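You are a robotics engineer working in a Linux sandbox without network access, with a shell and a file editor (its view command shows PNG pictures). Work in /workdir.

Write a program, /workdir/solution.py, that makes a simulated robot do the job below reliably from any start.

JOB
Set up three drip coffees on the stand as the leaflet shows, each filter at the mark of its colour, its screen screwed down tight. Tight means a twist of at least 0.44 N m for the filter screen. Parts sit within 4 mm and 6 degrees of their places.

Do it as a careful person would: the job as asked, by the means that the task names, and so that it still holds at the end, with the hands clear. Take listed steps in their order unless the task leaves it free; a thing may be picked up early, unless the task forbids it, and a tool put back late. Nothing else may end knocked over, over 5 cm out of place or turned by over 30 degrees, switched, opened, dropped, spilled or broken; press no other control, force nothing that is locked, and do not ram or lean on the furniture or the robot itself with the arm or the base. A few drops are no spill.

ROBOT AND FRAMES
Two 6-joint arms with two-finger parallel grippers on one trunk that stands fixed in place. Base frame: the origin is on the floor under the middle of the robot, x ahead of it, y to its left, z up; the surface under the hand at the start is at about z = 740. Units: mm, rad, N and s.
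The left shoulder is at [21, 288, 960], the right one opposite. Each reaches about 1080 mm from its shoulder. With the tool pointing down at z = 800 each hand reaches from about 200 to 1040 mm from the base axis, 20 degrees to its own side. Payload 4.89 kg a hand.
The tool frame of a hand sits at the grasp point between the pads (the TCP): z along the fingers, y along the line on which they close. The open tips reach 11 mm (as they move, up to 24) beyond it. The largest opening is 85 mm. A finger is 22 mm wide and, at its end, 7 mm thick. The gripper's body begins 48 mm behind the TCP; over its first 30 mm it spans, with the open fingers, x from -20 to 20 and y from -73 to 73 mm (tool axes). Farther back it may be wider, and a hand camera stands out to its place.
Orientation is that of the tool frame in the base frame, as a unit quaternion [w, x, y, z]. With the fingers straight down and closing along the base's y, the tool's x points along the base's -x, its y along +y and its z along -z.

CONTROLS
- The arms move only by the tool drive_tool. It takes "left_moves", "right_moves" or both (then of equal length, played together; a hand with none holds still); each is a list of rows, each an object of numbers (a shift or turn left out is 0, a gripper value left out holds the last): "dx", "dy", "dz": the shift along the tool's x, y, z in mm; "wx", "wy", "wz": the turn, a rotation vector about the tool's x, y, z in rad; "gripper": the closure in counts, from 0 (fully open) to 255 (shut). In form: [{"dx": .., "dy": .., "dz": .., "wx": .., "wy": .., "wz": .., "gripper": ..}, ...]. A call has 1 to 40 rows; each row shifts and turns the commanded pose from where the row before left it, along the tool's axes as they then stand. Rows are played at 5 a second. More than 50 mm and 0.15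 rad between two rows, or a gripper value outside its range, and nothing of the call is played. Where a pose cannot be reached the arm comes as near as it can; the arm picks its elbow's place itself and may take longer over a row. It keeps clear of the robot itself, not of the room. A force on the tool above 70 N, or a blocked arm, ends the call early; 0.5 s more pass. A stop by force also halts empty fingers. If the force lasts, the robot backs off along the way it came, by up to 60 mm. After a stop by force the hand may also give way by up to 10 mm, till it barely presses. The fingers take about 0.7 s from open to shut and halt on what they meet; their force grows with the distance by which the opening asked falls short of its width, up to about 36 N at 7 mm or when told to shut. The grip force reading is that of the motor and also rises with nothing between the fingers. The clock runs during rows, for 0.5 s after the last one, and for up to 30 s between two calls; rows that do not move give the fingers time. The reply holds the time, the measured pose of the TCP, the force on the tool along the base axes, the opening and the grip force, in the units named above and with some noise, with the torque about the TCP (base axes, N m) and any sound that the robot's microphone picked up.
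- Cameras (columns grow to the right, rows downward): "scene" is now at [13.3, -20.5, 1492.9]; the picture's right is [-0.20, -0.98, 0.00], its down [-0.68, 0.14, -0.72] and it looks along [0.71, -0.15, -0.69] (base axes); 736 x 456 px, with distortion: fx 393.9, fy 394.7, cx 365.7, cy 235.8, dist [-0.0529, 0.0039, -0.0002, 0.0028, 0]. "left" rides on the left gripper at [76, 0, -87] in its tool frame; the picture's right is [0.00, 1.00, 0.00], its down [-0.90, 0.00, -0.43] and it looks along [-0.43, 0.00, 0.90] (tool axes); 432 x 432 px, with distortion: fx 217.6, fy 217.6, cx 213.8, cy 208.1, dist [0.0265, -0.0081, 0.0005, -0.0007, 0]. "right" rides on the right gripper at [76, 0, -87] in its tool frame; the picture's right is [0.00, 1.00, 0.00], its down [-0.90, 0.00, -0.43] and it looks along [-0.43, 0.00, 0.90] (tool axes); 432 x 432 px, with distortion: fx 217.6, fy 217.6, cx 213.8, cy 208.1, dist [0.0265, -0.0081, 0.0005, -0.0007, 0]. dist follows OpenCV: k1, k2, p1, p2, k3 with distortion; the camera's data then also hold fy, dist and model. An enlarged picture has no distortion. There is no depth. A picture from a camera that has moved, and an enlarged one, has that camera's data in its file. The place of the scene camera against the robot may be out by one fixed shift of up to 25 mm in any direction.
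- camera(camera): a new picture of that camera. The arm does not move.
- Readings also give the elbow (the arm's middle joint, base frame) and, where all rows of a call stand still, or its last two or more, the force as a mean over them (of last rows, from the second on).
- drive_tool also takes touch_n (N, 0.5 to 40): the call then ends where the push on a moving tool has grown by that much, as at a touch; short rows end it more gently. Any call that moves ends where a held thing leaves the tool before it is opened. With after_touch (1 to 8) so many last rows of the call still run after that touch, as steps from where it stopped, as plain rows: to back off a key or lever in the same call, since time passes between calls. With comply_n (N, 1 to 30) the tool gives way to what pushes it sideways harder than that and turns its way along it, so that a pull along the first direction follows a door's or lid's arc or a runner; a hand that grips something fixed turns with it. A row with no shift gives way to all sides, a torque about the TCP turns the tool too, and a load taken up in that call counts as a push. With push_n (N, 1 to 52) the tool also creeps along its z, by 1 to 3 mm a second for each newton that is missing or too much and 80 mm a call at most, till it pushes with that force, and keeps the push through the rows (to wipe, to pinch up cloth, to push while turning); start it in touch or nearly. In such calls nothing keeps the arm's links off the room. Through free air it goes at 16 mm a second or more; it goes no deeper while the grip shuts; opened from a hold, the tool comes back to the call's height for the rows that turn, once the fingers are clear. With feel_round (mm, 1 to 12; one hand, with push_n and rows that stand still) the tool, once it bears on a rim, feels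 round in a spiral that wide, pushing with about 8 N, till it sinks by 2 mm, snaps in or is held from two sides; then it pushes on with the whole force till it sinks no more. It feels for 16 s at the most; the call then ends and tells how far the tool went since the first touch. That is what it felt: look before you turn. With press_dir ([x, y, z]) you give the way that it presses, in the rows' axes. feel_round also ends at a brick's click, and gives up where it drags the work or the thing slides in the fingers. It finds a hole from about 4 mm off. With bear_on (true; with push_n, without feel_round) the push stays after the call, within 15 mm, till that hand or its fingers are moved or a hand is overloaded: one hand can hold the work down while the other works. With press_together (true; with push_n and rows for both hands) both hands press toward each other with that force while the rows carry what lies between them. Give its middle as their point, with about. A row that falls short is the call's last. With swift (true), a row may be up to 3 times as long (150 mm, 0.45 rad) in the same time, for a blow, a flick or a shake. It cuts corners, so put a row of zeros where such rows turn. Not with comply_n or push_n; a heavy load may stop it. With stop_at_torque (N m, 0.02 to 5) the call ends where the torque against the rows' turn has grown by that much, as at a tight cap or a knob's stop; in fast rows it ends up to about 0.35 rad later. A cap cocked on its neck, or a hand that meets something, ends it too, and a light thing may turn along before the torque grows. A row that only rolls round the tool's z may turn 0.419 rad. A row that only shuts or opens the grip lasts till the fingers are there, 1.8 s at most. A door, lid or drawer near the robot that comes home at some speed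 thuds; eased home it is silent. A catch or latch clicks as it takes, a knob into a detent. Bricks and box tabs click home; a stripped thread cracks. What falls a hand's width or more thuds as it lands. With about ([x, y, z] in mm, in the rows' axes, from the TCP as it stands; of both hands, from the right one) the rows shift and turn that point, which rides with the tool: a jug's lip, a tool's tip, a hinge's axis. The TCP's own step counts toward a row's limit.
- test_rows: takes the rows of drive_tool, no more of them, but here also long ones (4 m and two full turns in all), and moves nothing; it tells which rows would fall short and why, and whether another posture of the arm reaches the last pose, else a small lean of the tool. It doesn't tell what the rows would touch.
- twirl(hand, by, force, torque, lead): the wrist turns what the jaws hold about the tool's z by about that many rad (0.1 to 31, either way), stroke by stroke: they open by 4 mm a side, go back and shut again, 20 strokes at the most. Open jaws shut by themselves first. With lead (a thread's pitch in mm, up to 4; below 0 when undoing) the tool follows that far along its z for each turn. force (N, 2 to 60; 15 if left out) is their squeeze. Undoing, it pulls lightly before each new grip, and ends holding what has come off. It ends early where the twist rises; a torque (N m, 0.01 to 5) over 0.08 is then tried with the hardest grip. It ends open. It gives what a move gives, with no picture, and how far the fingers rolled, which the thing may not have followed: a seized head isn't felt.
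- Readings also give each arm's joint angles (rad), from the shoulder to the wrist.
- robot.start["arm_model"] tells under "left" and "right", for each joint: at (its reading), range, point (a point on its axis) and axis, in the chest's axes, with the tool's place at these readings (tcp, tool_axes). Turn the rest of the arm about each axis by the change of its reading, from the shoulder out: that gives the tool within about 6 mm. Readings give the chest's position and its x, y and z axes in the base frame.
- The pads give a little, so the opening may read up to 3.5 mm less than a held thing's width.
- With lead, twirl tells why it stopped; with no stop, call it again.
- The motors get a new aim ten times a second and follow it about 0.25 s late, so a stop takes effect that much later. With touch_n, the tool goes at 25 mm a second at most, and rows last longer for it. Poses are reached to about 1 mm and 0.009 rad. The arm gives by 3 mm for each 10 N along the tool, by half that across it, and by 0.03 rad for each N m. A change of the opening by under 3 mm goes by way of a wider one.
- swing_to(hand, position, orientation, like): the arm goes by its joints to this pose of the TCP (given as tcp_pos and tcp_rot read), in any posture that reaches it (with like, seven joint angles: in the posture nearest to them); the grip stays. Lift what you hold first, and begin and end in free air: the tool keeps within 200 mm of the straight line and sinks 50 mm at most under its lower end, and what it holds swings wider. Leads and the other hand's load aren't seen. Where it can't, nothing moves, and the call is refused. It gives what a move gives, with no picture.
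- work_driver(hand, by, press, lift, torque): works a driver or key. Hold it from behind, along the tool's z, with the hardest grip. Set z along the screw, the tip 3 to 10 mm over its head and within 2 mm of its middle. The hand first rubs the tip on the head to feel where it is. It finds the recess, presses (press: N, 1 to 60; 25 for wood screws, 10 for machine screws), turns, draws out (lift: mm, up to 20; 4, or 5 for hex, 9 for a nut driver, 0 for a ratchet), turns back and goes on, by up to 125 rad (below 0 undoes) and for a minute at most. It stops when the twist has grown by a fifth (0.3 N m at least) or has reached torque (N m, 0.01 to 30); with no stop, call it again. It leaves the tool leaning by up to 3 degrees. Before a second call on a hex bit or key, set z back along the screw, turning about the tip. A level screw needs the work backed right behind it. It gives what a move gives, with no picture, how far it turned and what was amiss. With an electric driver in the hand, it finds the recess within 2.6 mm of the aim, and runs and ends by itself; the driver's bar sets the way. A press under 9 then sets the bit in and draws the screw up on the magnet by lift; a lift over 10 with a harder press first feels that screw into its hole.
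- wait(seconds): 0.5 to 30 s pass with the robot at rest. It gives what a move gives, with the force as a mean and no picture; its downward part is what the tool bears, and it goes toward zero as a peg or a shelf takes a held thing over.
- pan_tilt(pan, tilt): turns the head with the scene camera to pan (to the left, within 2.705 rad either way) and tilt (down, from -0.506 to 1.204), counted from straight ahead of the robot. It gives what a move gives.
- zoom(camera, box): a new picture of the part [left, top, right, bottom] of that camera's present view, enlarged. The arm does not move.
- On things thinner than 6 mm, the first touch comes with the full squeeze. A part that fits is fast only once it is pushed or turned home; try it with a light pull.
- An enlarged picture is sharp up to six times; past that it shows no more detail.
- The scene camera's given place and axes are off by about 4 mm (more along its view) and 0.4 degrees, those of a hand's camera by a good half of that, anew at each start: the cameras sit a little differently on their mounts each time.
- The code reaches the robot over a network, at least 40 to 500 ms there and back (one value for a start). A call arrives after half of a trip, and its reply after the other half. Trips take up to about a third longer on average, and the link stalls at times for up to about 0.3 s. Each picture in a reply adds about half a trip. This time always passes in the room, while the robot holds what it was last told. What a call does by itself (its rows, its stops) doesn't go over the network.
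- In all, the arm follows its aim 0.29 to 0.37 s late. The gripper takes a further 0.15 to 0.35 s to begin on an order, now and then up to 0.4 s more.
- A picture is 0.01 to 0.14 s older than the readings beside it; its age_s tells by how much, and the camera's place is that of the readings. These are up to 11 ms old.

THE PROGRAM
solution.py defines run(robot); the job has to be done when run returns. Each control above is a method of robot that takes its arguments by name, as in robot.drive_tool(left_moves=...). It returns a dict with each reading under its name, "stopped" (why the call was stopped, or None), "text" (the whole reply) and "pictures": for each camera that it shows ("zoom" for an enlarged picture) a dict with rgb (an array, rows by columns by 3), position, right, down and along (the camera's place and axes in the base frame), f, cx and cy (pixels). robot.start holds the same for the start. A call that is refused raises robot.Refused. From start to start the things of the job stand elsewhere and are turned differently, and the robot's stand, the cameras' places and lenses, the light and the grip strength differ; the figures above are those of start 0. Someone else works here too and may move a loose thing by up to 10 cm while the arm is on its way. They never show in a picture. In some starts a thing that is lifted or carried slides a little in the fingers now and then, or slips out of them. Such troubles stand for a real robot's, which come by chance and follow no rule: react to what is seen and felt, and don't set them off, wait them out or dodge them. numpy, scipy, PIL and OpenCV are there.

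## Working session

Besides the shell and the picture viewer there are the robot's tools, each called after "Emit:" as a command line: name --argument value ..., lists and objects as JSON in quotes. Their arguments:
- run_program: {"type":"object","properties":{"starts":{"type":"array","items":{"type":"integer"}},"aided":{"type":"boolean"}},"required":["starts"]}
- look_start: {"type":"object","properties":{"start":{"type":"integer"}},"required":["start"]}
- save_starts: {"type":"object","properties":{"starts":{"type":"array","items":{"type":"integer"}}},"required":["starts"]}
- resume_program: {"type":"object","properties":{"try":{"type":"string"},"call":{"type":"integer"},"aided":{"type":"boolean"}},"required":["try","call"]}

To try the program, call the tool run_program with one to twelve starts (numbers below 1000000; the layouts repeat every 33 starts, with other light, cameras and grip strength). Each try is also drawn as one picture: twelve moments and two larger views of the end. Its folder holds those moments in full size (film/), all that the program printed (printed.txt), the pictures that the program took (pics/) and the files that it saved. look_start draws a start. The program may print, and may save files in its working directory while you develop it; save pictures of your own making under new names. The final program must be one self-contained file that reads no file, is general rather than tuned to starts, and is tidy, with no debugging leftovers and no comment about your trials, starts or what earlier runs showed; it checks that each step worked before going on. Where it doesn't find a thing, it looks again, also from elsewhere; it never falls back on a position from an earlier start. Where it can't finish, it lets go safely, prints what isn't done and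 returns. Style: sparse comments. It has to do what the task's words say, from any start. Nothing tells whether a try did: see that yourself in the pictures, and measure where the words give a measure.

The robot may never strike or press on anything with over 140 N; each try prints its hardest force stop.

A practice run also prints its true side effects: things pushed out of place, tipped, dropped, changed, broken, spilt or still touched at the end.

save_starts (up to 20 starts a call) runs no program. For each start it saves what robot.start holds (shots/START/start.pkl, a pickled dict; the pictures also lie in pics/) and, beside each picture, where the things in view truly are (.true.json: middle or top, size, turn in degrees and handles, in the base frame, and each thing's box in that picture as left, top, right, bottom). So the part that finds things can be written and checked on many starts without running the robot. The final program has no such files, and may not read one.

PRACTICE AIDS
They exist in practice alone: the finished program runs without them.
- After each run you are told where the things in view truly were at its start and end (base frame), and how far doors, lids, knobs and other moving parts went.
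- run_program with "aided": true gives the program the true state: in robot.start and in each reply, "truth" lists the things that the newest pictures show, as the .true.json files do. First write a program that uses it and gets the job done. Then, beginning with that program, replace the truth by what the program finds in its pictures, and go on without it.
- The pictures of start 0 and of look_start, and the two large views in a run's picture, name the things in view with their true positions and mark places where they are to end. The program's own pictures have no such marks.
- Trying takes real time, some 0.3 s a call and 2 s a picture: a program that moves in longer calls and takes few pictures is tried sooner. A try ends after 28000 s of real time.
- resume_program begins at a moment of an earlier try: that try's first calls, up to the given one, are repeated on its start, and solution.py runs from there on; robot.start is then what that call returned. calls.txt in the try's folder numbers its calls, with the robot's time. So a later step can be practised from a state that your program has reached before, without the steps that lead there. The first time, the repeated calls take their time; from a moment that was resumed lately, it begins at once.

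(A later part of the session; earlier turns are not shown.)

Emit:
run_program --starts '[90,86,207,220,222,231,232,224,225,229,200,210]' --aided true

```text
start 90: the program ran to its end; ended at 1325 s after 793 calls; force stops 0; side effects: none; picture: runs/036_start90/film.png
truly, at the start (base frame, mm): coffee stand middle [795.0, -118.0, 752.0], turned -176.0 degrees; milk glass middle [1029.0, 267.0, 776.0], turned 145.0 degrees; red drip saucer middle [765.0, 145.0, 757.0], turned -90.0 degrees; red filter cup middle [751.0, -459.0, 773.0], turned -148.0 degrees; red filter lid middle [831.0, -602.0, 766.0], turned -10.0 degrees; milk glass middle [665.0, 64.0, 780.0], turned 43.0 degrees; gold drip saucer middle [814.0, 260.0, 757.0], turned 114.0 degrees; gold filter cup middle [921.0, -380.0, 773.0], turned -90.0 degrees; gold filter lid middle [947.0, -581.0, 766.0], turned -30.0 degrees; milk glass middle [989.0, 151.0, 776.0], turned -171.0 degrees; blue drip saucer middle [907.0, 38.0, 757.0], turned 30.0 degrees; blue filter cup middle [844.0, -258.0, 765.0], turned 57.0 degrees; blue filter lid middle [621.0, -435.0, 758.0], turned 35.0 degrees; filter screen middle [740.0, -355.0, 769.0], turned 171.0 degrees; filter screen middle [887.0, -488.0, 769.0], turned 41.0 degrees; filter screen middle [659.0, -536.0, 761.0], turned 101.0 degrees
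truly, at the end (base frame, mm): coffee stand middle [796.0, -117.0, 752.0], turned -176.0 degrees; milk glass middle [797.0, -124.0, 788.0], turned 128.0 degrees; red drip saucer middle [890.0, -118.0, 827.0], turned -112.0 degrees; red filter cup middle [889.0, -118.0, 852.0], turned -125.0 degrees; red filter lid middle [890.0, -116.0, 889.0], turned 18.0 degrees; milk glass middle [703.0, -130.0, 788.0], turned 27.0 degrees; gold drip saucer middle [796.0, -124.0, 827.0], turned 67.0 degrees; gold filter cup middle [796.0, -125.0, 852.0], turned -77.0 degrees; gold filter lid middle [797.0, -125.0, 889.0], turned 0.0 degrees; milk glass middle [890.0, -118.0, 788.0], turned 171.0 degrees; blue drip saucer middle [702.0, -131.0, 827.0], turned -44.0 degrees; blue filter cup middle [701.0, -131.0, 852.0], turned 73.0 degrees; blue filter lid middle [702.0, -131.0, 889.0], turned 64.0 degrees
#793 twists [[0.6], [0.65], [0.61]]
#793 cpu 32 s, real 1207 s, robot 1325 s, peak 214 MB

start 86: the program ran to its end; ended at 1533 s after 841 calls; force stops 0; side effects: none; picture: runs/036_start86/film.png
truly, at the start (base frame, mm): coffee stand middle [875.0, -70.0, 752.0], turned -90.0 degrees; milk glass middle [1059.0, 358.0, 776.0], turned 19.0 degrees; red drip saucer middle [743.0, 175.0, 757.0], turned -137.0 degrees; red filter cup middle [870.0, -615.0, 765.0], turned 4.0 degrees; red filter lid middle [685.0, -249.0, 758.0], turned -154.0 degrees; milk glass middle [919.0, 282.0, 784.0], turned -166.0 degrees; gold drip saucer middle [709.0, -30.0, 749.0], turned 93.0 degrees; gold filter cup middle [961.0, -335.0, 773.0], turned 80.0 degrees; gold filter lid middle [784.0, -458.0, 766.0], turned -3.0 degrees; milk glass middle [971.0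, 116.0, 784.0], turned 120.0 degrees; blue drip saucer middle [928.0, 438.0, 752.0], turned 130.0 degrees; blue filter cup middle [707.0, -541.0, 765.0], turned 92.0 degrees; blue filter lid middle [690.0, -140.0, 758.0], turned -131.0 degrees; filter screen middle [865.0, -280.0, 769.0], turned -90.0 degrees; filter screen middle [797.0, -378.0, 769.0], turned -118.0 degrees; filter screen middle [901.0, -427.0, 769.0], turned 36.0 degrees
truly, at the end (base frame, mm): coffee stand middle [846.0, -69.0, 752.0], turned -90.0 degrees; milk glass middle [854.0, 24.0, 788.0], turned 45.0 degrees; red drip saucer middle [854.0, 25.0, 827.0], turned -153.0 degrees; red filter cup middle [853.0, 25.0, 852.0], turned 47.0 degrees; red filter lid middle [854.0, 26.0, 889.0], turned -138.0 degrees; milk glass middle [854.0, -163.0, 788.0], turned 163.0 degrees; gold drip saucer middle [853.0, -68.0, 827.0], turned 92.0 degrees; gold filter cup middle [853.0, -69.0, 852.0], turned 95.0 degrees; gold filter lid middle [854.0, -68.0, 889.0], turned 28.0 degrees; milk glass middle [853.0, -68.0, 788.0], turned 103.0 degrees; blue drip saucer middle [854.0, -162.0, 827.0], turned -42.0 degrees; blue filter cup middle [853.0, -162.0, 852.0], turned 120.0 degrees; blue filter lid middle [852.0, -163.0, 889.0], turned -101.0 degrees; filter screen middle [853.0, -69.0, 866.0], turned -76.0 degrees; filter screen middle [853.0, 25.0, 866.0], turned -82.0 degrees; filter screen middle [853.0, -162.0, 866.0], turned 58.0 degrees
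#137 Trouble: stopped in row 13 (left hand): the held thing left the tool; the commanded pose is now the measured one
#747 Trouble: stopped in row 10 (right hand): the held thing left the tool; the commanded pose is now the measured one
#841 twists [[0.61], [0.61], [0.6]]
#841 cpu 59 s, real 1341 s, robot 1532 s, peak 265 MB

start 207: the program ran to its end; ended at 1343 s after 722 calls; force stops 0; side effects: none; picture: runs/036_start207/film.png
truly, at the start (base frame, mm): coffee stand middle [875.0, -70.0, 752.0], turned -90.0 degrees; milk glass middle [967.0, 367.0, 784.0], turned 121.0 degrees; red drip saucer middle [815.0, 245.0, 757.0], turned -90.0 degrees; red filter cup middle [692.0, -319.0, 765.0], turned -86.0 degrees; red filter lid middle [740.0, -164.0, 758.0], turned 12.0 degrees; milk glass middle [935.0, 127.0, 784.0], turned 167.0 degrees; gold drip saucer middle [699.0, 148.0, 749.0], turned -67.0 degrees; gold filter cup middle [682.0, -477.0, 765.0], turned 163.0 degrees; gold filter lid middle [790.0, -418.0, 766.0], turned -20.0 degrees; milk glass middle [1015.0, 272.0, 776.0], turned -68.0 degrees; blue drip saucer middle [815.0, 350.0, 757.0], turned -90.0 degrees; blue filter cup middle [951.0, -385.0, 773.0], turned -90.0 degrees; blue filter lid middle [736.0, 12.0, 758.0], turned 122.0 degrees; filter screen middle [865.0, -280.0, 769.0], turned -90.0 degrees; filter screen middle [774.0, -339.0, 769.0], turned -79.0 degrees; filter screen middle [915.0, -478.0, 769.0], turned 119.0 degrees
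truly, at the end (base frame, mm): coffee stand middle [845.0, -71.0, 752.0], turned -90.0 degrees; milk glass middle [854.0, 23.0, 788.0], turned 119.0 degrees; red drip saucer middle [853.0, 23.0, 827.0], turned -105.0 degrees; red filter cup middle [853.0, 24.0, 852.0], turned -71.0 degrees; red filter lid middle [854.0, 24.0, 889.0], turned 12.0 degrees; milk glass middle [853.0, -165.0, 788.0], turned 151.0 degrees; gold drip saucer middle [853.0, -70.0, 827.0], turned -96.0 degrees; gold filter cup middle [852.0, -71.0, 852.0], turned -167.0 degrees; gold filter lid middle [853.0, -71.0, 889.0], turned 11.0 degrees; milk glass middle [853.0, -70.0, 788.0], turned -83.0 degrees; blue drip saucer middle [852.0, -165.0, 827.0], turned -121.0 degrees; blue filter cup middle [852.0, -164.0, 852.0], turned -75.0 degrees; blue filter lid middle [853.0, -165.0, 889.0], turned 108.0 degrees; filter screen middle [852.0, -71.0, 866.0], turned -75.0 degrees; filter screen middle [853.0, 24.0, 866.0], turned -55.0 degrees
#722 twists [[0.6], [0.64], [0.62]]
#722 cpu 35 s, real 1130 s, robot 1343 s, peak 216 MB

start 220: the program ran to its end; ended at 1302 s after 894 calls; force stops 0; side effects: none; picture: runs/036_start220/film.png
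truly, at the start (base frame, mm): coffee stand middle [825.0, -120.0, 752.0], turned -90.0 degrees; milk glass middle [650.0, 134.0, 776.0], turned 31.0 degrees; red drip saucer middle [833.0, 228.0, 757.0], turned -2.0 degrees; red filter cup middle [1080.0, -523.0, 765.0], turned 1.0 degrees; red filter lid middle [664.0, -223.0, 758.0], turned 91.0 degrees; milk glass middle [1019.0, 217.0, 776.0], turned -166.0 degrees; gold drip saucer middle [849.0, 80.0, 757.0], turned -94.0 degrees; gold filter cup middle [649.0, -345.0, 765.0], turned -147.0 degrees; gold filter lid middle [675.0, -566.0, 763.0], turned -24.0 degrees; milk glass middle [703.0, -25.0, 776.0], turned 104.0 degrees; blue drip saucer middle [751.0, 383.0, 752.0], turned 124.0 degrees; blue filter cup middle [933.0, -329.0, 773.0], turned -108.0 degrees; blue filter lid middle [668.0, -109.0, 758.0], turned 90.0 degrees; filter screen middle [832.0, -332.0, 769.0], turned -7.0 degrees; filter screen middle [835.0, -424.0, 769.0], turned -133.0 degrees; filter screen middle [787.0, -643.0, 761.0], turned 33.0 degrees
truly, at the end (base frame, mm): coffee stand middle [825.0, -119.0, 752.0], turned -90.0 degrees; milk glass middle [833.0, -118.0, 788.0], turned 13.0 degrees; red drip saucer middle [833.0, -25.0, 827.0], turned -28.0 degrees; red filter cup middle [833.0, -26.0, 852.0], turned 50.0 degrees; red filter lid middle [834.0, -26.0, 889.0], turned 106.0 degrees; milk glass middle [835.0, -213.0, 788.0], turned 164.0 degrees; gold drip saucer middle [833.0, -118.0, 827.0], turned -116.0 degrees; gold filter cup middle [834.0, -119.0, 852.0], turned -139.0 degrees; gold filter lid middle [833.0, -118.0, 889.0], turned 18.0 degrees; milk glass middle [832.0, -24.0, 788.0], turned 96.0 degrees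; blue drip saucer middle [834.0, -213.0, 827.0], turned 79.0 degrees; blue filter cup middle [833.0, -213.0, 852.0], turned -92.0 degrees; blue filter lid middle [833.0, -214.0, 889.0], turned 90.0 degrees; filter screen middle [834.0, -119.0, 866.0], turned 1.0 degrees
#894 twists [[0.64], [0.58], [0.62]]
#894 cpu 35 s, real 1217 s, robot 1302 s, peak 215 MB

start 222: the program ran to its end; ended at 1227 s after 803 calls; force stops 0; side effects: none; picture: runs/036_start222/film.png
truly, at the start (base frame, mm): coffee stand middle [795.0, -118.0, 752.0], turned -176.0 degrees; milk glass middle [1029.0, 267.0, 776.0], turned 145.0 degrees; red drip saucer middle [765.0, 145.0, 757.0], turned -90.0 degrees; red filter cup middle [751.0, -459.0, 773.0], turned -148.0 degrees; red filter lid middle [831.0, -602.0, 766.0], turned -10.0 degrees; milk glass middle [665.0, 64.0, 780.0], turned 43.0 degrees; gold drip saucer middle [814.0, 260.0, 757.0], turned 114.0 degrees; gold filter cup middle [921.0, -380.0, 773.0], turned -90.0 degrees; gold filter lid middle [947.0, -581.0, 766.0], turned -30.0 degrees; milk glass middle [989.0, 151.0, 776.0], turned -171.0 degrees; blue drip saucer middle [907.0, 38.0, 757.0], turned 30.0 degrees; blue filter cup middle [844.0, -258.0, 765.0], turned 57.0 degrees; blue filter lid middle [621.0, -435.0, 758.0], turned 35.0 degrees; filter screen middle [740.0, -355.0, 769.0], turned 171.0 degrees; filter screen middle [887.0, -488.0, 769.0], turned 41.0 degrees; filter screen middle [659.0, -536.0, 761.0], turned 101.0 degrees
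truly, at the end (base frame, mm): coffee stand middle [795.0, -117.0, 752.0], turned -176.0 degrees; milk glass middle [797.0, -124.0, 788.0], turned 126.0 degrees; red drip saucer middle [890.0, -118.0, 827.0], turned -113.0 degrees; red filter cup middle [890.0, -118.0, 852.0], turned -125.0 degrees; red filter lid middle [890.0, -118.0, 889.0], turned 19.0 degrees; milk glass middle [703.0, -131.0, 788.0], turned 27.0 degrees; gold drip saucer middle [796.0, -123.0, 827.0], turned 94.0 degrees; gold filter cup middle [796.0, -124.0, 852.0], turned -76.0 degrees; gold filter lid middle [796.0, -125.0, 889.0], turned 0.0 degrees; milk glass middle [890.0, -118.0, 788.0], turned 170.0 degrees; blue drip saucer middle [703.0, -132.0, 827.0], turned -51.0 degrees; blue filter cup middle [702.0, -132.0, 852.0], turned 67.0 degrees; blue filter lid middle [701.0, -131.0, 889.0], turned 62.0 degrees; filter screen middle [796.0, -124.0, 866.0], turned -174.0 degrees; filter screen middle [702.0, -132.0, 866.0], turned 79.0 degrees
#165 Trouble: stopped in row 8 (right hand): the held thing left the tool; the commanded pose is now the measured one
#803 twists [[0.64], [0.61], [0.64]]
#803 cpu 45 s, real 1102 s, robot 1227 s, peak 269 MB

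start 231: the program ran to its end; ended at 1209 s after 762 calls; force stops 0; side effects: none; picture: runs/036_start231/film.png
truly, at the start (base frame, mm): coffee stand middle [817.0, -193.0, 752.0], turned 0.0 degrees; milk glass middle [957.0, 295.0, 781.0], turned 177.0 degrees; red drip saucer middle [673.0, 214.0, 756.0], turned -101.0 degrees; red filter cup middle [997.0, -469.0, 765.0], turned -100.0 degrees; red filter lid middle [633.0, -302.0, 758.0], turned 63.0 degrees; milk glass middle [920.0, 199.0, 784.0], turned -130.0 degrees; gold drip saucer middle [693.0, -26.0, 749.0], turned 126.0 degrees; gold filter cup middle [1090.0, -517.0, 765.0], turned -63.0 degrees; gold filter lid middle [852.0, -412.0, 766.0], turned 165.0 degrees; milk glass middle [908.0, 98.0, 784.0], turned 109.0 degrees; blue drip saucer middle [775.0, 103.0, 757.0], turned -171.0 degrees; blue filter cup middle [949.0, -348.0, 772.0], turned -90.0 degrees; blue filter lid middle [906.0, -66.0, 758.0], turned 36.0 degrees; filter screen middle [754.0, -365.0, 769.0], turned -166.0 degrees; filter screen middle [818.0, -501.0, 769.0], turned -89.0 degrees; filter screen middle [834.0, -660.0, 761.0], turned -152.0 degrees
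truly, at the end (base frame, mm): coffee stand middle [798.0, -184.0, 752.0], turned 8.0 degrees; milk glass middle [891.0, -161.0, 788.0], turned 131.0 degrees; red drip saucer middle [704.0, -188.0, 827.0], turned -116.0 degrees; red filter cup middle [703.0, -188.0, 852.0], turned -89.0 degrees; red filter lid middle [704.0, -189.0, 889.0], turned 78.0 degrees; milk glass middle [797.0, -175.0, 788.0], turned -149.0 degrees; gold drip saucer middle [797.0, -175.0, 827.0], turned 107.0 degrees; gold filter cup middle [797.0, -176.0, 852.0], turned -36.0 degrees; gold filter lid middle [797.0, -176.0, 889.0], turned 179.0 degrees; milk glass middle [705.0, -189.0, 788.0], turned 78.0 degrees; blue drip saucer middle [890.0, -162.0, 827.0], turned 164.0 degrees; blue filter cup middle [890.0, -163.0, 852.0], turned -68.0 degrees; blue filter lid middle [889.0, -164.0, 889.0], turned 35.0 degrees; filter screen middle [890.0, -163.0, 866.0], turned -151.0 degrees
#762 twists [[0.63], [0.63], [0.63]]
#762 cpu 35 s, real 1030 s, robot 1209 s, peak 229 MB

start 232: the program ran to its end; ended at 1281 s after 846 calls; force stops 0; side effects: none; picture: runs/036_start232/film.png
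truly, at the start (base frame, mm): coffee stand middle [827.0, -67.0, 752.0], turned 39.0 degrees; milk glass middle [962.0, 333.0, 784.0], turned -32.0 degrees; red drip saucer middle [815.0, 245.0, 757.0], turned -90.0 degrees; red filter cup middle [1003.0, -499.0, 770.0], turned 86.0 degrees; red filter lid middle [741.0, -440.0, 766.0], turned 33.0 degrees; milk glass middle [1032.0, 456.0, 776.0], turned -135.0 degrees; gold drip saucer middle [899.0, 135.0, 757.0], turned 129.0 degrees; gold filter cup middle [1074.0, -369.0, 765.0], turned -112.0 degrees; gold filter lid middle [830.0, -594.0, 758.0], turned -24.0 degrees; milk glass middle [693.0, 183.0, 776.0], turned 102.0 degrees; blue drip saucer middle [755.0, 434.0, 752.0], turned -90.0 degrees; blue filter cup middle [961.0, -344.0, 773.0], turned -94.0 degrees; blue filter lid middle [718.0, -300.0, 763.0], turned 0.0 degrees; filter screen middle [832.0, -321.0, 769.0], turned -174.0 degrees; filter screen middle [858.0, -383.0, 769.0], turned -89.0 degrees; filter screen middle [846.0, -444.0, 769.0], turned 95.0 degrees
truly, at the end (base frame, mm): coffee stand middle [787.0, -68.0, 752.0], turned 57.0 degrees; milk glass middle [730.0, -142.0, 788.0], turned -62.0 degrees; red drip saucer middle [729.0, -143.0, 827.0], turned -121.0 degrees; red filter cup middle [730.0, -144.0, 852.0], turned 115.0 degrees; red filter lid middle [729.0, -143.0, 889.0], turned 62.0 degrees; milk glass middle [780.0, -63.0, 788.0], turned -153.0 degrees; gold drip saucer middle [780.0, -63.0, 827.0], turned 111.0 degrees; gold filter cup middle [780.0, -63.0, 852.0], turned -83.0 degrees; gold filter lid middle [780.0, -64.0, 889.0], turned 19.0 degrees; milk glass middle [832.0, 16.0, 788.0], turned 86.0 degrees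; blue drip saucer middle [832.0, 16.0, 827.0], turned -120.0 degrees; blue filter cup middle [831.0, 15.0, 852.0], turned -80.0 degrees; blue filter lid middle [831.0, 15.0, 889.0], turned 14.0 degrees; filter screen middle [780.0, -63.0, 866.0], turned -161.0 degrees
#846 twists [[0.57], [0.57], [0.6]]
#846 cpu 39 s, real 1154 s, robot 1281 s, peak 217 MB

start 224: the program ran to its end; ended at 1199 s after 727 calls; force stops 0; side effects: none; picture: runs/036_start224/film.png
truly, at the start (base frame, mm): coffee stand middle [873.0, -48.0, 752.0], turned 156.0 degrees; milk glass middle [974.0, 379.0, 784.0], turned -160.0 degrees; red drip saucer middle [1068.0, 261.0, 749.0], turned 36.0 degrees; red filter cup middle [1093.0, -530.0, 765.0], turned -109.0 degrees; red filter lid middle [722.0, -203.0, 761.0], turned 93.0 degrees; milk glass middle [756.0, 472.0, 776.0], turned 156.0 degrees; gold drip saucer middle [800.0, 130.0, 757.0], turned 114.0 degrees; gold filter cup middle [865.0, -369.0, 773.0], turned -27.0 degrees; gold filter lid middle [1080.0, -350.0, 758.0], turned -108.0 degrees; milk glass middle [698.0, 184.0, 776.0], turned -5.0 degrees; blue drip saucer middle [836.0, 297.0, 757.0], turned 153.0 degrees; blue filter cup middle [703.0, -382.0, 765.0], turned -68.0 degrees; blue filter lid middle [784.0, -474.0, 766.0], turned 166.0 degrees; filter screen middle [865.0, -280.0, 769.0], turned -90.0 degrees; filter screen middle [928.0, -467.0, 769.0], turned -102.0 degrees; filter screen middle [865.0, -490.0, 769.0], turned -90.0 degrees
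truly, at the end (base frame, mm): coffee stand middle [783.0, -98.0, 752.0], turned -177.0 degrees; milk glass middle [783.0, -106.0, 788.0], turned 168.0 degrees; red drip saucer middle [878.0, -102.0, 827.0], turned 2.0 degrees; red filter cup middle [877.0, -102.0, 852.0], turned -67.0 degrees; red filter lid middle [877.0, -103.0, 889.0], turned 93.0 degrees; milk glass middle [878.0, -100.0, 788.0], turned 122.0 degrees; gold drip saucer middle [784.0, -107.0, 827.0], turned 68.0 degrees; gold filter cup middle [784.0, -107.0, 852.0], turned -12.0 degrees; gold filter lid middle [783.0, -108.0, 889.0], turned -78.0 degrees; milk glass middle [691.0, -110.0, 788.0], turned -21.0 degrees; blue drip saucer middle [690.0, -111.0, 827.0], turned 121.0 degrees; blue filter cup middle [690.0, -111.0, 852.0], turned -40.0 degrees; blue filter lid middle [690.0, -112.0, 889.0], turned -164.0 degrees; filter screen middle [784.0, -107.0, 866.0], turned -75.0 degrees
#727 twists [[0.64], [0.55], [0.62]]
#727 cpu 37 s, real 1120 s, robot 1199 s, peak 204 MB

start 225: the program ran to its end; ended at 1514 s after 868 calls; force stops 0; side effects: none; picture: runs/036_start225/film.png
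truly, at the start (base frame, mm): coffee stand middle [825.0, -120.0, 752.0], turned -90.0 degrees; milk glass middle [988.0, 196.0, 776.0], turned 25.0 degrees; red drip saucer middle [638.0, 211.0, 749.0], turned -157.0 degrees; red filter cup middle [938.0, -541.0, 773.0], turned -89.0 degrees; red filter lid middle [703.0, -308.0, 766.0], turned -107.0 degrees; milk glass middle [763.0, 418.0, 776.0], turned 13.0 degrees; gold drip saucer middle [686.0, 5.0, 752.0], turned -100.0 degrees; gold filter cup middle [995.0, -412.0, 765.0], turned -40.0 degrees; gold filter lid middle [709.0, -388.0, 766.0], turned -1.0 degrees; milk glass middle [897.0, 190.0, 784.0], turned -168.0 degrees; blue drip saucer middle [801.0, 178.0, 757.0], turned -177.0 degrees; blue filter cup middle [907.0, -639.0, 765.0], turned -124.0 degrees; blue filter lid middle [690.0, -124.0, 758.0], turned 44.0 degrees; filter screen middle [878.0, -301.0, 769.0], turned -74.0 degrees; filter screen middle [817.0, -386.0, 769.0], turned 125.0 degrees; filter screen middle [667.0, -578.0, 765.0], turned -111.0 degrees
truly, at the end (base frame, mm): coffee stand middle [825.0, -120.0, 752.0], turned -90.0 degrees; milk glass middle [834.0, -25.0, 788.0], turned 10.0 degrees; red drip saucer middle [834.0, -25.0, 827.0], turned -176.0 degrees; red filter cup middle [833.0, -26.0, 852.0], turned -63.0 degrees; red filter lid middle [833.0, -25.0, 889.0], turned -90.0 degrees; milk glass middle [834.0, -213.0, 788.0], turned -32.0 degrees; gold drip saucer middle [833.0, -119.0, 827.0], turned -119.0 degrees; gold filter cup middle [833.0, -119.0, 852.0], turned -15.0 degrees; gold filter lid middle [834.0, -120.0, 889.0], turned 14.0 degrees; milk glass middle [833.0, -120.0, 788.0], turned 174.0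 degrees; blue drip saucer middle [834.0, -213.0, 827.0], turned 168.0 degrees; blue filter cup middle [834.0, -214.0, 852.0], turned -93.0 degrees; blue filter lid middle [834.0, -214.0, 889.0], turned 30.0 degrees; filter screen middle [834.0, -214.0, 866.0], turned -58.0 degrees; filter screen middle [833.0, -119.0, 866.0], turned 143.0 degrees
#749 Trouble: the seat of the gold lid is not where it was
#868 twists [[0.59], [0.59], [0.57]]
#868 cpu 38 s, real 1281 s, robot 1514 s, peak 273 MB

start 229: the program ran to its end; ended at 1341 s after 869 calls; force stops 0; side effects: none; picture: runs/036_start229/film.png
truly, at the start (base frame, mm): coffee stand middle [825.0, -70.0, 752.0], turned -90.0 degrees; milk glass middle [1012.0, 255.0, 776.0], turned -137.0 degrees; red drip saucer middle [765.0, 245.0, 757.0], turned -90.0 degrees; red filter cup middle [759.0, -597.0, 765.0], turned 117.0 degrees; red filter lid middle [906.0, -406.0, 766.0], turned -86.0 degrees; milk glass middle [859.0, 476.0, 776.0], turned 14.0 degrees; gold drip saucer middle [751.0, 362.0, 757.0], turned 17.0 degrees; gold filter cup middle [685.0, -116.0, 765.0], turned 129.0 degrees; gold filter lid middle [647.0, -334.0, 758.0], turned 61.0 degrees; milk glass middle [836.0, 137.0, 784.0], turned -15.0 degrees; blue drip saucer middle [687.0, -10.0, 749.0], turned -93.0 degrees; blue filter cup middle [881.0, -579.0, 765.0], turned 112.0 degrees; blue filter lid middle [736.0, -498.0, 766.0], turned -97.0 degrees; filter screen middle [811.0, -253.0, 769.0], turned 19.0 degrees; filter screen middle [821.0, -352.0, 769.0], turned -1.0 degrees; filter screen middle [898.0, -496.0, 769.0], turned -40.0 degrees
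truly, at the end (base frame, mm): coffee stand middle [825.0, -70.0, 752.0], turned -90.0 degrees; milk glass middle [833.0, 25.0, 788.0], turned -152.0 degrees; red drip saucer middle [833.0, 25.0, 827.0], turned -59.0 degrees; red filter cup middle [832.0, 24.0, 852.0], turned 163.0 degrees; red filter lid middle [834.0, 25.0, 889.0], turned -55.0 degrees; milk glass middle [832.0, -164.0, 788.0], turned -38.0 degrees; gold drip saucer middle [832.0, -69.0, 827.0], turned 17.0 degrees; gold filter cup middle [833.0, -70.0, 852.0], turned 132.0 degrees; gold filter lid middle [833.0, -69.0, 889.0], turned 75.0 degrees; milk glass middle [833.0, -70.0, 788.0], turned -31.0 degrees; blue drip saucer middle [833.0, -164.0, 827.0], turned -115.0 degrees; blue filter cup middle [833.0, -164.0, 852.0], turned 135.0 degrees; blue filter lid middle [833.0, -164.0, 889.0], turned -65.0 degrees; filter screen middle [833.0, -164.0, 866.0], turned 11.0 degrees; filter screen middle [832.0, 24.0, 866.0], turned 39.0 degrees
#869 twists [[0.56], [0.56], [0.53]]
#869 cpu 33 s, real 1240 s, robot 1341 s, peak 214 MB

start 200: the program ran to its end; ended at 1244 s after 803 calls; force stops 0; side effects: none; picture: runs/036_start200/film.png
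truly, at the start (base frame, mm): coffee stand middle [825.0, -170.0, 752.0], turned -90.0 degrees; milk glass middle [896.0, 45.0, 784.0], turned 120.0 degrees; red drip saucer middle [654.0, 115.0, 750.0], turned -101.0 degrees; red filter cup middle [1054.0, -660.0, 765.0], turned -1.0 degrees; red filter lid middle [637.0, -512.0, 758.0], turned 38.0 degrees; milk glass middle [1052.0, 185.0, 776.0], turned -151.0 degrees; gold drip saucer middle [793.0, 139.0, 757.0], turned -71.0 degrees; gold filter cup middle [693.0, -95.0, 765.0], turned -103.0 degrees; gold filter lid middle [1014.0, -451.0, 758.0], turned -21.0 degrees; milk glass middle [671.0, 255.0, 780.0], turned 163.0 degrees; blue drip saucer middle [915.0, 333.0, 752.0], turned 12.0 degrees; blue filter cup middle [665.0, -628.0, 769.0], turned -135.0 degrees; blue filter lid middle [693.0, -357.0, 766.0], turned -77.0 degrees; filter screen middle [889.0, -350.0, 769.0], turned 154.0 degrees; filter screen middle [799.0, -521.0, 769.0], turned -170.0 degrees; filter screen middle [791.0, -596.0, 769.0], turned -85.0 degrees
truly, at the end (base frame, mm): coffee stand middle [816.0, -169.0, 752.0], turned -90.0 degrees; milk glass middle [823.0, -74.0, 788.0], turned 120.0 degrees; red drip saucer middle [823.0, -75.0, 827.0], turned -130.0 degrees; red filter cup middle [824.0, -75.0, 852.0], turned 61.0 degrees; red filter lid middle [824.0, -76.0, 889.0], turned 69.0 degrees; milk glass middle [824.0, -262.0, 788.0], turned 174.0 degrees; gold drip saucer middle [824.0, -170.0, 827.0], turned -85.0 degrees; gold filter cup middle [823.0, -169.0, 852.0], turned -119.0 degrees; gold filter lid middle [823.0, -169.0, 889.0], turned -6.0 degrees; milk glass middle [825.0, -169.0, 788.0], turned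 134.0 degrees; blue drip saucer middle [824.0, -262.0, 827.0], turned -52.0 degrees; blue filter cup middle [823.0, -263.0, 852.0], turned -112.0 degrees; blue filter lid middle [823.0, -264.0, 889.0], turned -62.0 degrees; filter screen middle [823.0, -263.0, 866.0], turned 148.0 degrees
#803 twists [[0.63], [0.61], [0.57]]
#803 cpu 32 s, real 1155 s, robot 1244 s, peak 220 MB

start 210: the program ran to its end; ended at 1460 s after 684 calls; force stops 0; side effects: none; picture: runs/036_start210/film.png
truly, at the start (base frame, mm): coffee stand middle [875.0, -70.0, 752.0], turned -90.0 degrees; milk glass middle [1050.0, 349.0, 776.0], turned 42.0 degrees; red drip saucer middle [691.0, 198.0, 749.0], turned 151.0 degrees; red filter cup middle [1031.0, -489.0, 769.0], turned 106.0 degrees; red filter lid middle [746.0, -427.0, 764.0], turned 94.0 degrees; milk glass middle [916.0, 377.0, 784.0], turned -85.0 degrees; gold drip saucer middle [718.0, -6.0, 749.0], turned -66.0 degrees; gold filter cup middle [700.0, -221.0, 765.0], turned -179.0 degrees; gold filter lid middle [736.0, -315.0, 763.0], turned -147.0 degrees; milk glass middle [822.0, 137.0, 784.0], turned -156.0 degrees; blue drip saucer middle [835.0, 266.0, 757.0], turned -34.0 degrees; blue filter cup middle [977.0, -285.0, 773.0], turned 63.0 degrees; blue filter lid middle [866.0, -290.0, 766.0], turned -140.0 degrees; filter screen middle [776.0, -188.0, 761.0], turned 20.0 degrees; filter screen middle [879.0, -395.0, 769.0], turned -87.0 degrees; filter screen middle [884.0, -500.0, 769.0], turned -87.0 degrees
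truly, at the end (base frame, mm): coffee stand middle [856.0, -70.0, 752.0], turned -81.0 degrees; milk glass middle [849.0, 23.0, 788.0], turned 11.0 degrees; red drip saucer middle [849.0, 24.0, 827.0], turned 167.0 degrees; red filter cup middle [850.0, 25.0, 852.0], turned 152.0 degrees; red filter lid middle [850.0, 24.0, 889.0], turned 123.0 degrees; milk glass middle [878.0, -161.0, 788.0], turned -115.0 degrees; gold drip saucer middle [863.0, -68.0, 827.0], turned -68.0 degrees; gold filter cup middle [864.0, -69.0, 852.0], turned -164.0 degrees; gold filter lid middle [864.0, -68.0, 889.0], turned -133.0 degrees; milk glass middle [864.0, -68.0, 788.0], turned -171.0 degrees; blue drip saucer middle [878.0, -162.0, 827.0], turned -49.0 degrees; blue filter cup middle [878.0, -161.0, 852.0], turned 62.0 degrees; blue filter lid middle [878.0, -162.0, 889.0], turned -123.0 degrees; filter screen middle [878.0, -161.0, 866.0], turned 19.0 degrees
#684 twists [[0.6], [0.62], [0.62]]
#684 cpu 33 s, real 1252 s, robot 1460 s, peak 204 MB
```

```bash
cd /workdir && cat build.sh && ./build.sh && wc solution.py && diff -r src src_034 && echo same; grep -n "seat of the gold" -B25 -A12 runs/036_start225/log.txt | cut -c1-220 | head -120
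```

```text
#!/bin/bash
cd /workdir; cat src/[a-y]_*.py > solution.py; if [ -n "$1" ]; then cat "$@" >> solution.py; fi; python -c "import ast;ast.parse(open('solution.py').read())"
 1863 11053 92434 solution.py
same
432-  #723 refine HELD red lid 0.58 [840.2 -69.4 944. ] moved [-0.4  0.2 -3. ] tilt 1.3 truth d=[-0.8 -0.4  0. ] tilt 1
433-    held [ 1.2 -0.4 32.9] [ -1.   -1.  -57.3] open 17.3
434-  #724 refine STANDING cup 0.90 [832.8 -25.4 852.3] moved [0.3 0.3 0.3] tilt 0.4 truth d=[-0.2  0.6  0.3] tilt 0
435-  #724 refine LOOSE cup 0.90 [832.8 -25.4 852.3] moved [0.3 0.3 0.3] tilt 0.5 truth d=[-0.2  0.6  0.3] tilt 0
436-  #726 refine HELD red lid 0.60 [834.2 -25.5 916.7] moved [ 0.  -0.2  0.5] tilt 1.7 truth d=[-0.8  0.5  0.7] tilt 1
437-    held [ 0.9 -0.4 32.4] [ -1.6  -1.2 -57.3] open 17.3
438-    aim [0.15 0.19]
439-    #728 feel right False short [-0.6  0.4  0.1] F [0.4, -0.9, -0.6]
440-    aim [ 0.48 -0.24]
441-    #734 feel right True short [ 1.1 -0.4  5.4] F [0.1, -0.4, 0.4]
442-    aim [-0.02 -0.09]
443-  #738 refine STANDING red lid 0.81 [833.1 -25.4 888.5] moved [ 0.3  0.  -0.5] tilt 0.1 truth d=[ 0.1 -0.4 -0.5] tilt 0
444-  #738 refine LOOSE red lid 0.82 [833.2 -25.5 888.1] moved [ 0.4 -0.1 -0.9] tilt 0.6 truth d=[ 0.2 -0.5 -0.9] tilt 0
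445- 1310/1158 #738 carry gold lid cost 3.6 1
446- 1310/1158 #738 PICK gold lid [ 708. -390.  765.] right head 45 lean 0 
447-  #742 refine LOOSE gold lid 0.80 [ 708.5 -388.6  765.5] moved [ 0.  -0.1  0.1] tilt 0.6 truth d=[-0.5 -0.6 -0.5] tilt 0
448-  #742 refine LEVEL gold lid 0.75 [ 708.4 -388.7  765.6] moved [-0.1 -0.1  0.1] tilt 0.1 truth d=[-0.6 -0.7 -0.4] tilt 0
449-    #744 feel right False short [-0.2 -0.3 -1.7] F [0.3, 0.6, 0.4]
450-    close right 18 True 17.4
451- 1324/1164 #746 PLACE gold lid [ 832.9 -119.8  889. ] 1 head 60
452-  #748 refine HELD gold lid 0.61 [ 810.8 -156.4  948.2] moved [-0.4  0.4  0. ] tilt 1.1 truth d=[-0.2 -0.4 -0.8] tilt 1
453-    held [ 1.5 -0.5 29.1] [ -0.7  -0.4 -57.3] open 17.4
454-  #749 refine STANDING cup 0.73 [ 832.1 -119.7  852.2] moved [-0.8  0.   0.2] tilt 0.2 truth d=[0.1 0.3 0.2] tilt 0
455-  #749 refine LOOSE cup 0.87 [ 832.1 -119.8  852.1] moved [-0.8  0.   0.1] tilt 0.3 truth d=[0.1 0.2 0.1] tilt 0
456-  NOT SEATED
457:Trouble: the seat of the gold lid is not where it was
458- 1328/1168 #749 SET_ASIDE
459- 1328/1168 #749 PLACE gold lid [ 739.  -345.7  766. ] None head 45
460-  #752 refine HELD gold lid 0.60 [ 708.6 -375.1  824.7] moved [-0.2 -0.5 -0.1] tilt 1.1 truth d=[-0.4 -0.1 -0.3] tilt 1
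461-    held [ 1.  -0.3 29.2] [ -0.9  -0.4 -57.3] open 17.4
462-  #755 refine HELD gold lid 0.61 [ 739.  -345.3  783.2] moved [0.3 0.6 0.2] tilt 0.6 truth d=[-1.  -0.3  0.2] tilt 1
463-    held [ 1.7 -0.5 29. ] [ -0.8  -0.3 -57.3] open 17.4
464-    aim [ 0.02 -0.26]
465-    aim [ 0.02 -0.26]
466-    #761 feel right True short [-0.3  0.1 12.4] F [0.0, 0.4, 0.8]
467-  #764 refine LOOSE gold lid 0.81 [ 738.7 -345.7  765.1] moved [-0.4 -0.1 -0.9] tilt 0.3 truth d=[-0.3 -0.7 -0.9] tilt 0
468-  #764 refine LEVEL gold lid 0.81 [ 738.8 -345.5  765.6] moved [0.2 0.2 0.4] tilt 0.1 truth d=[-0.2 -0.5 -0.4] tilt 0
469- 1357/1188 #770 stand [ 824.91 -119.79    4.72] ['red', 'gold', 'blue'] table [ 594.05 -120.65    0.  ] leaflet [980.27, -131.51, -0.01] boards [[815.77, 194.45, 0.01], [816.04, -435.88, 0.0]] missing [] mount [ 3.4 
```

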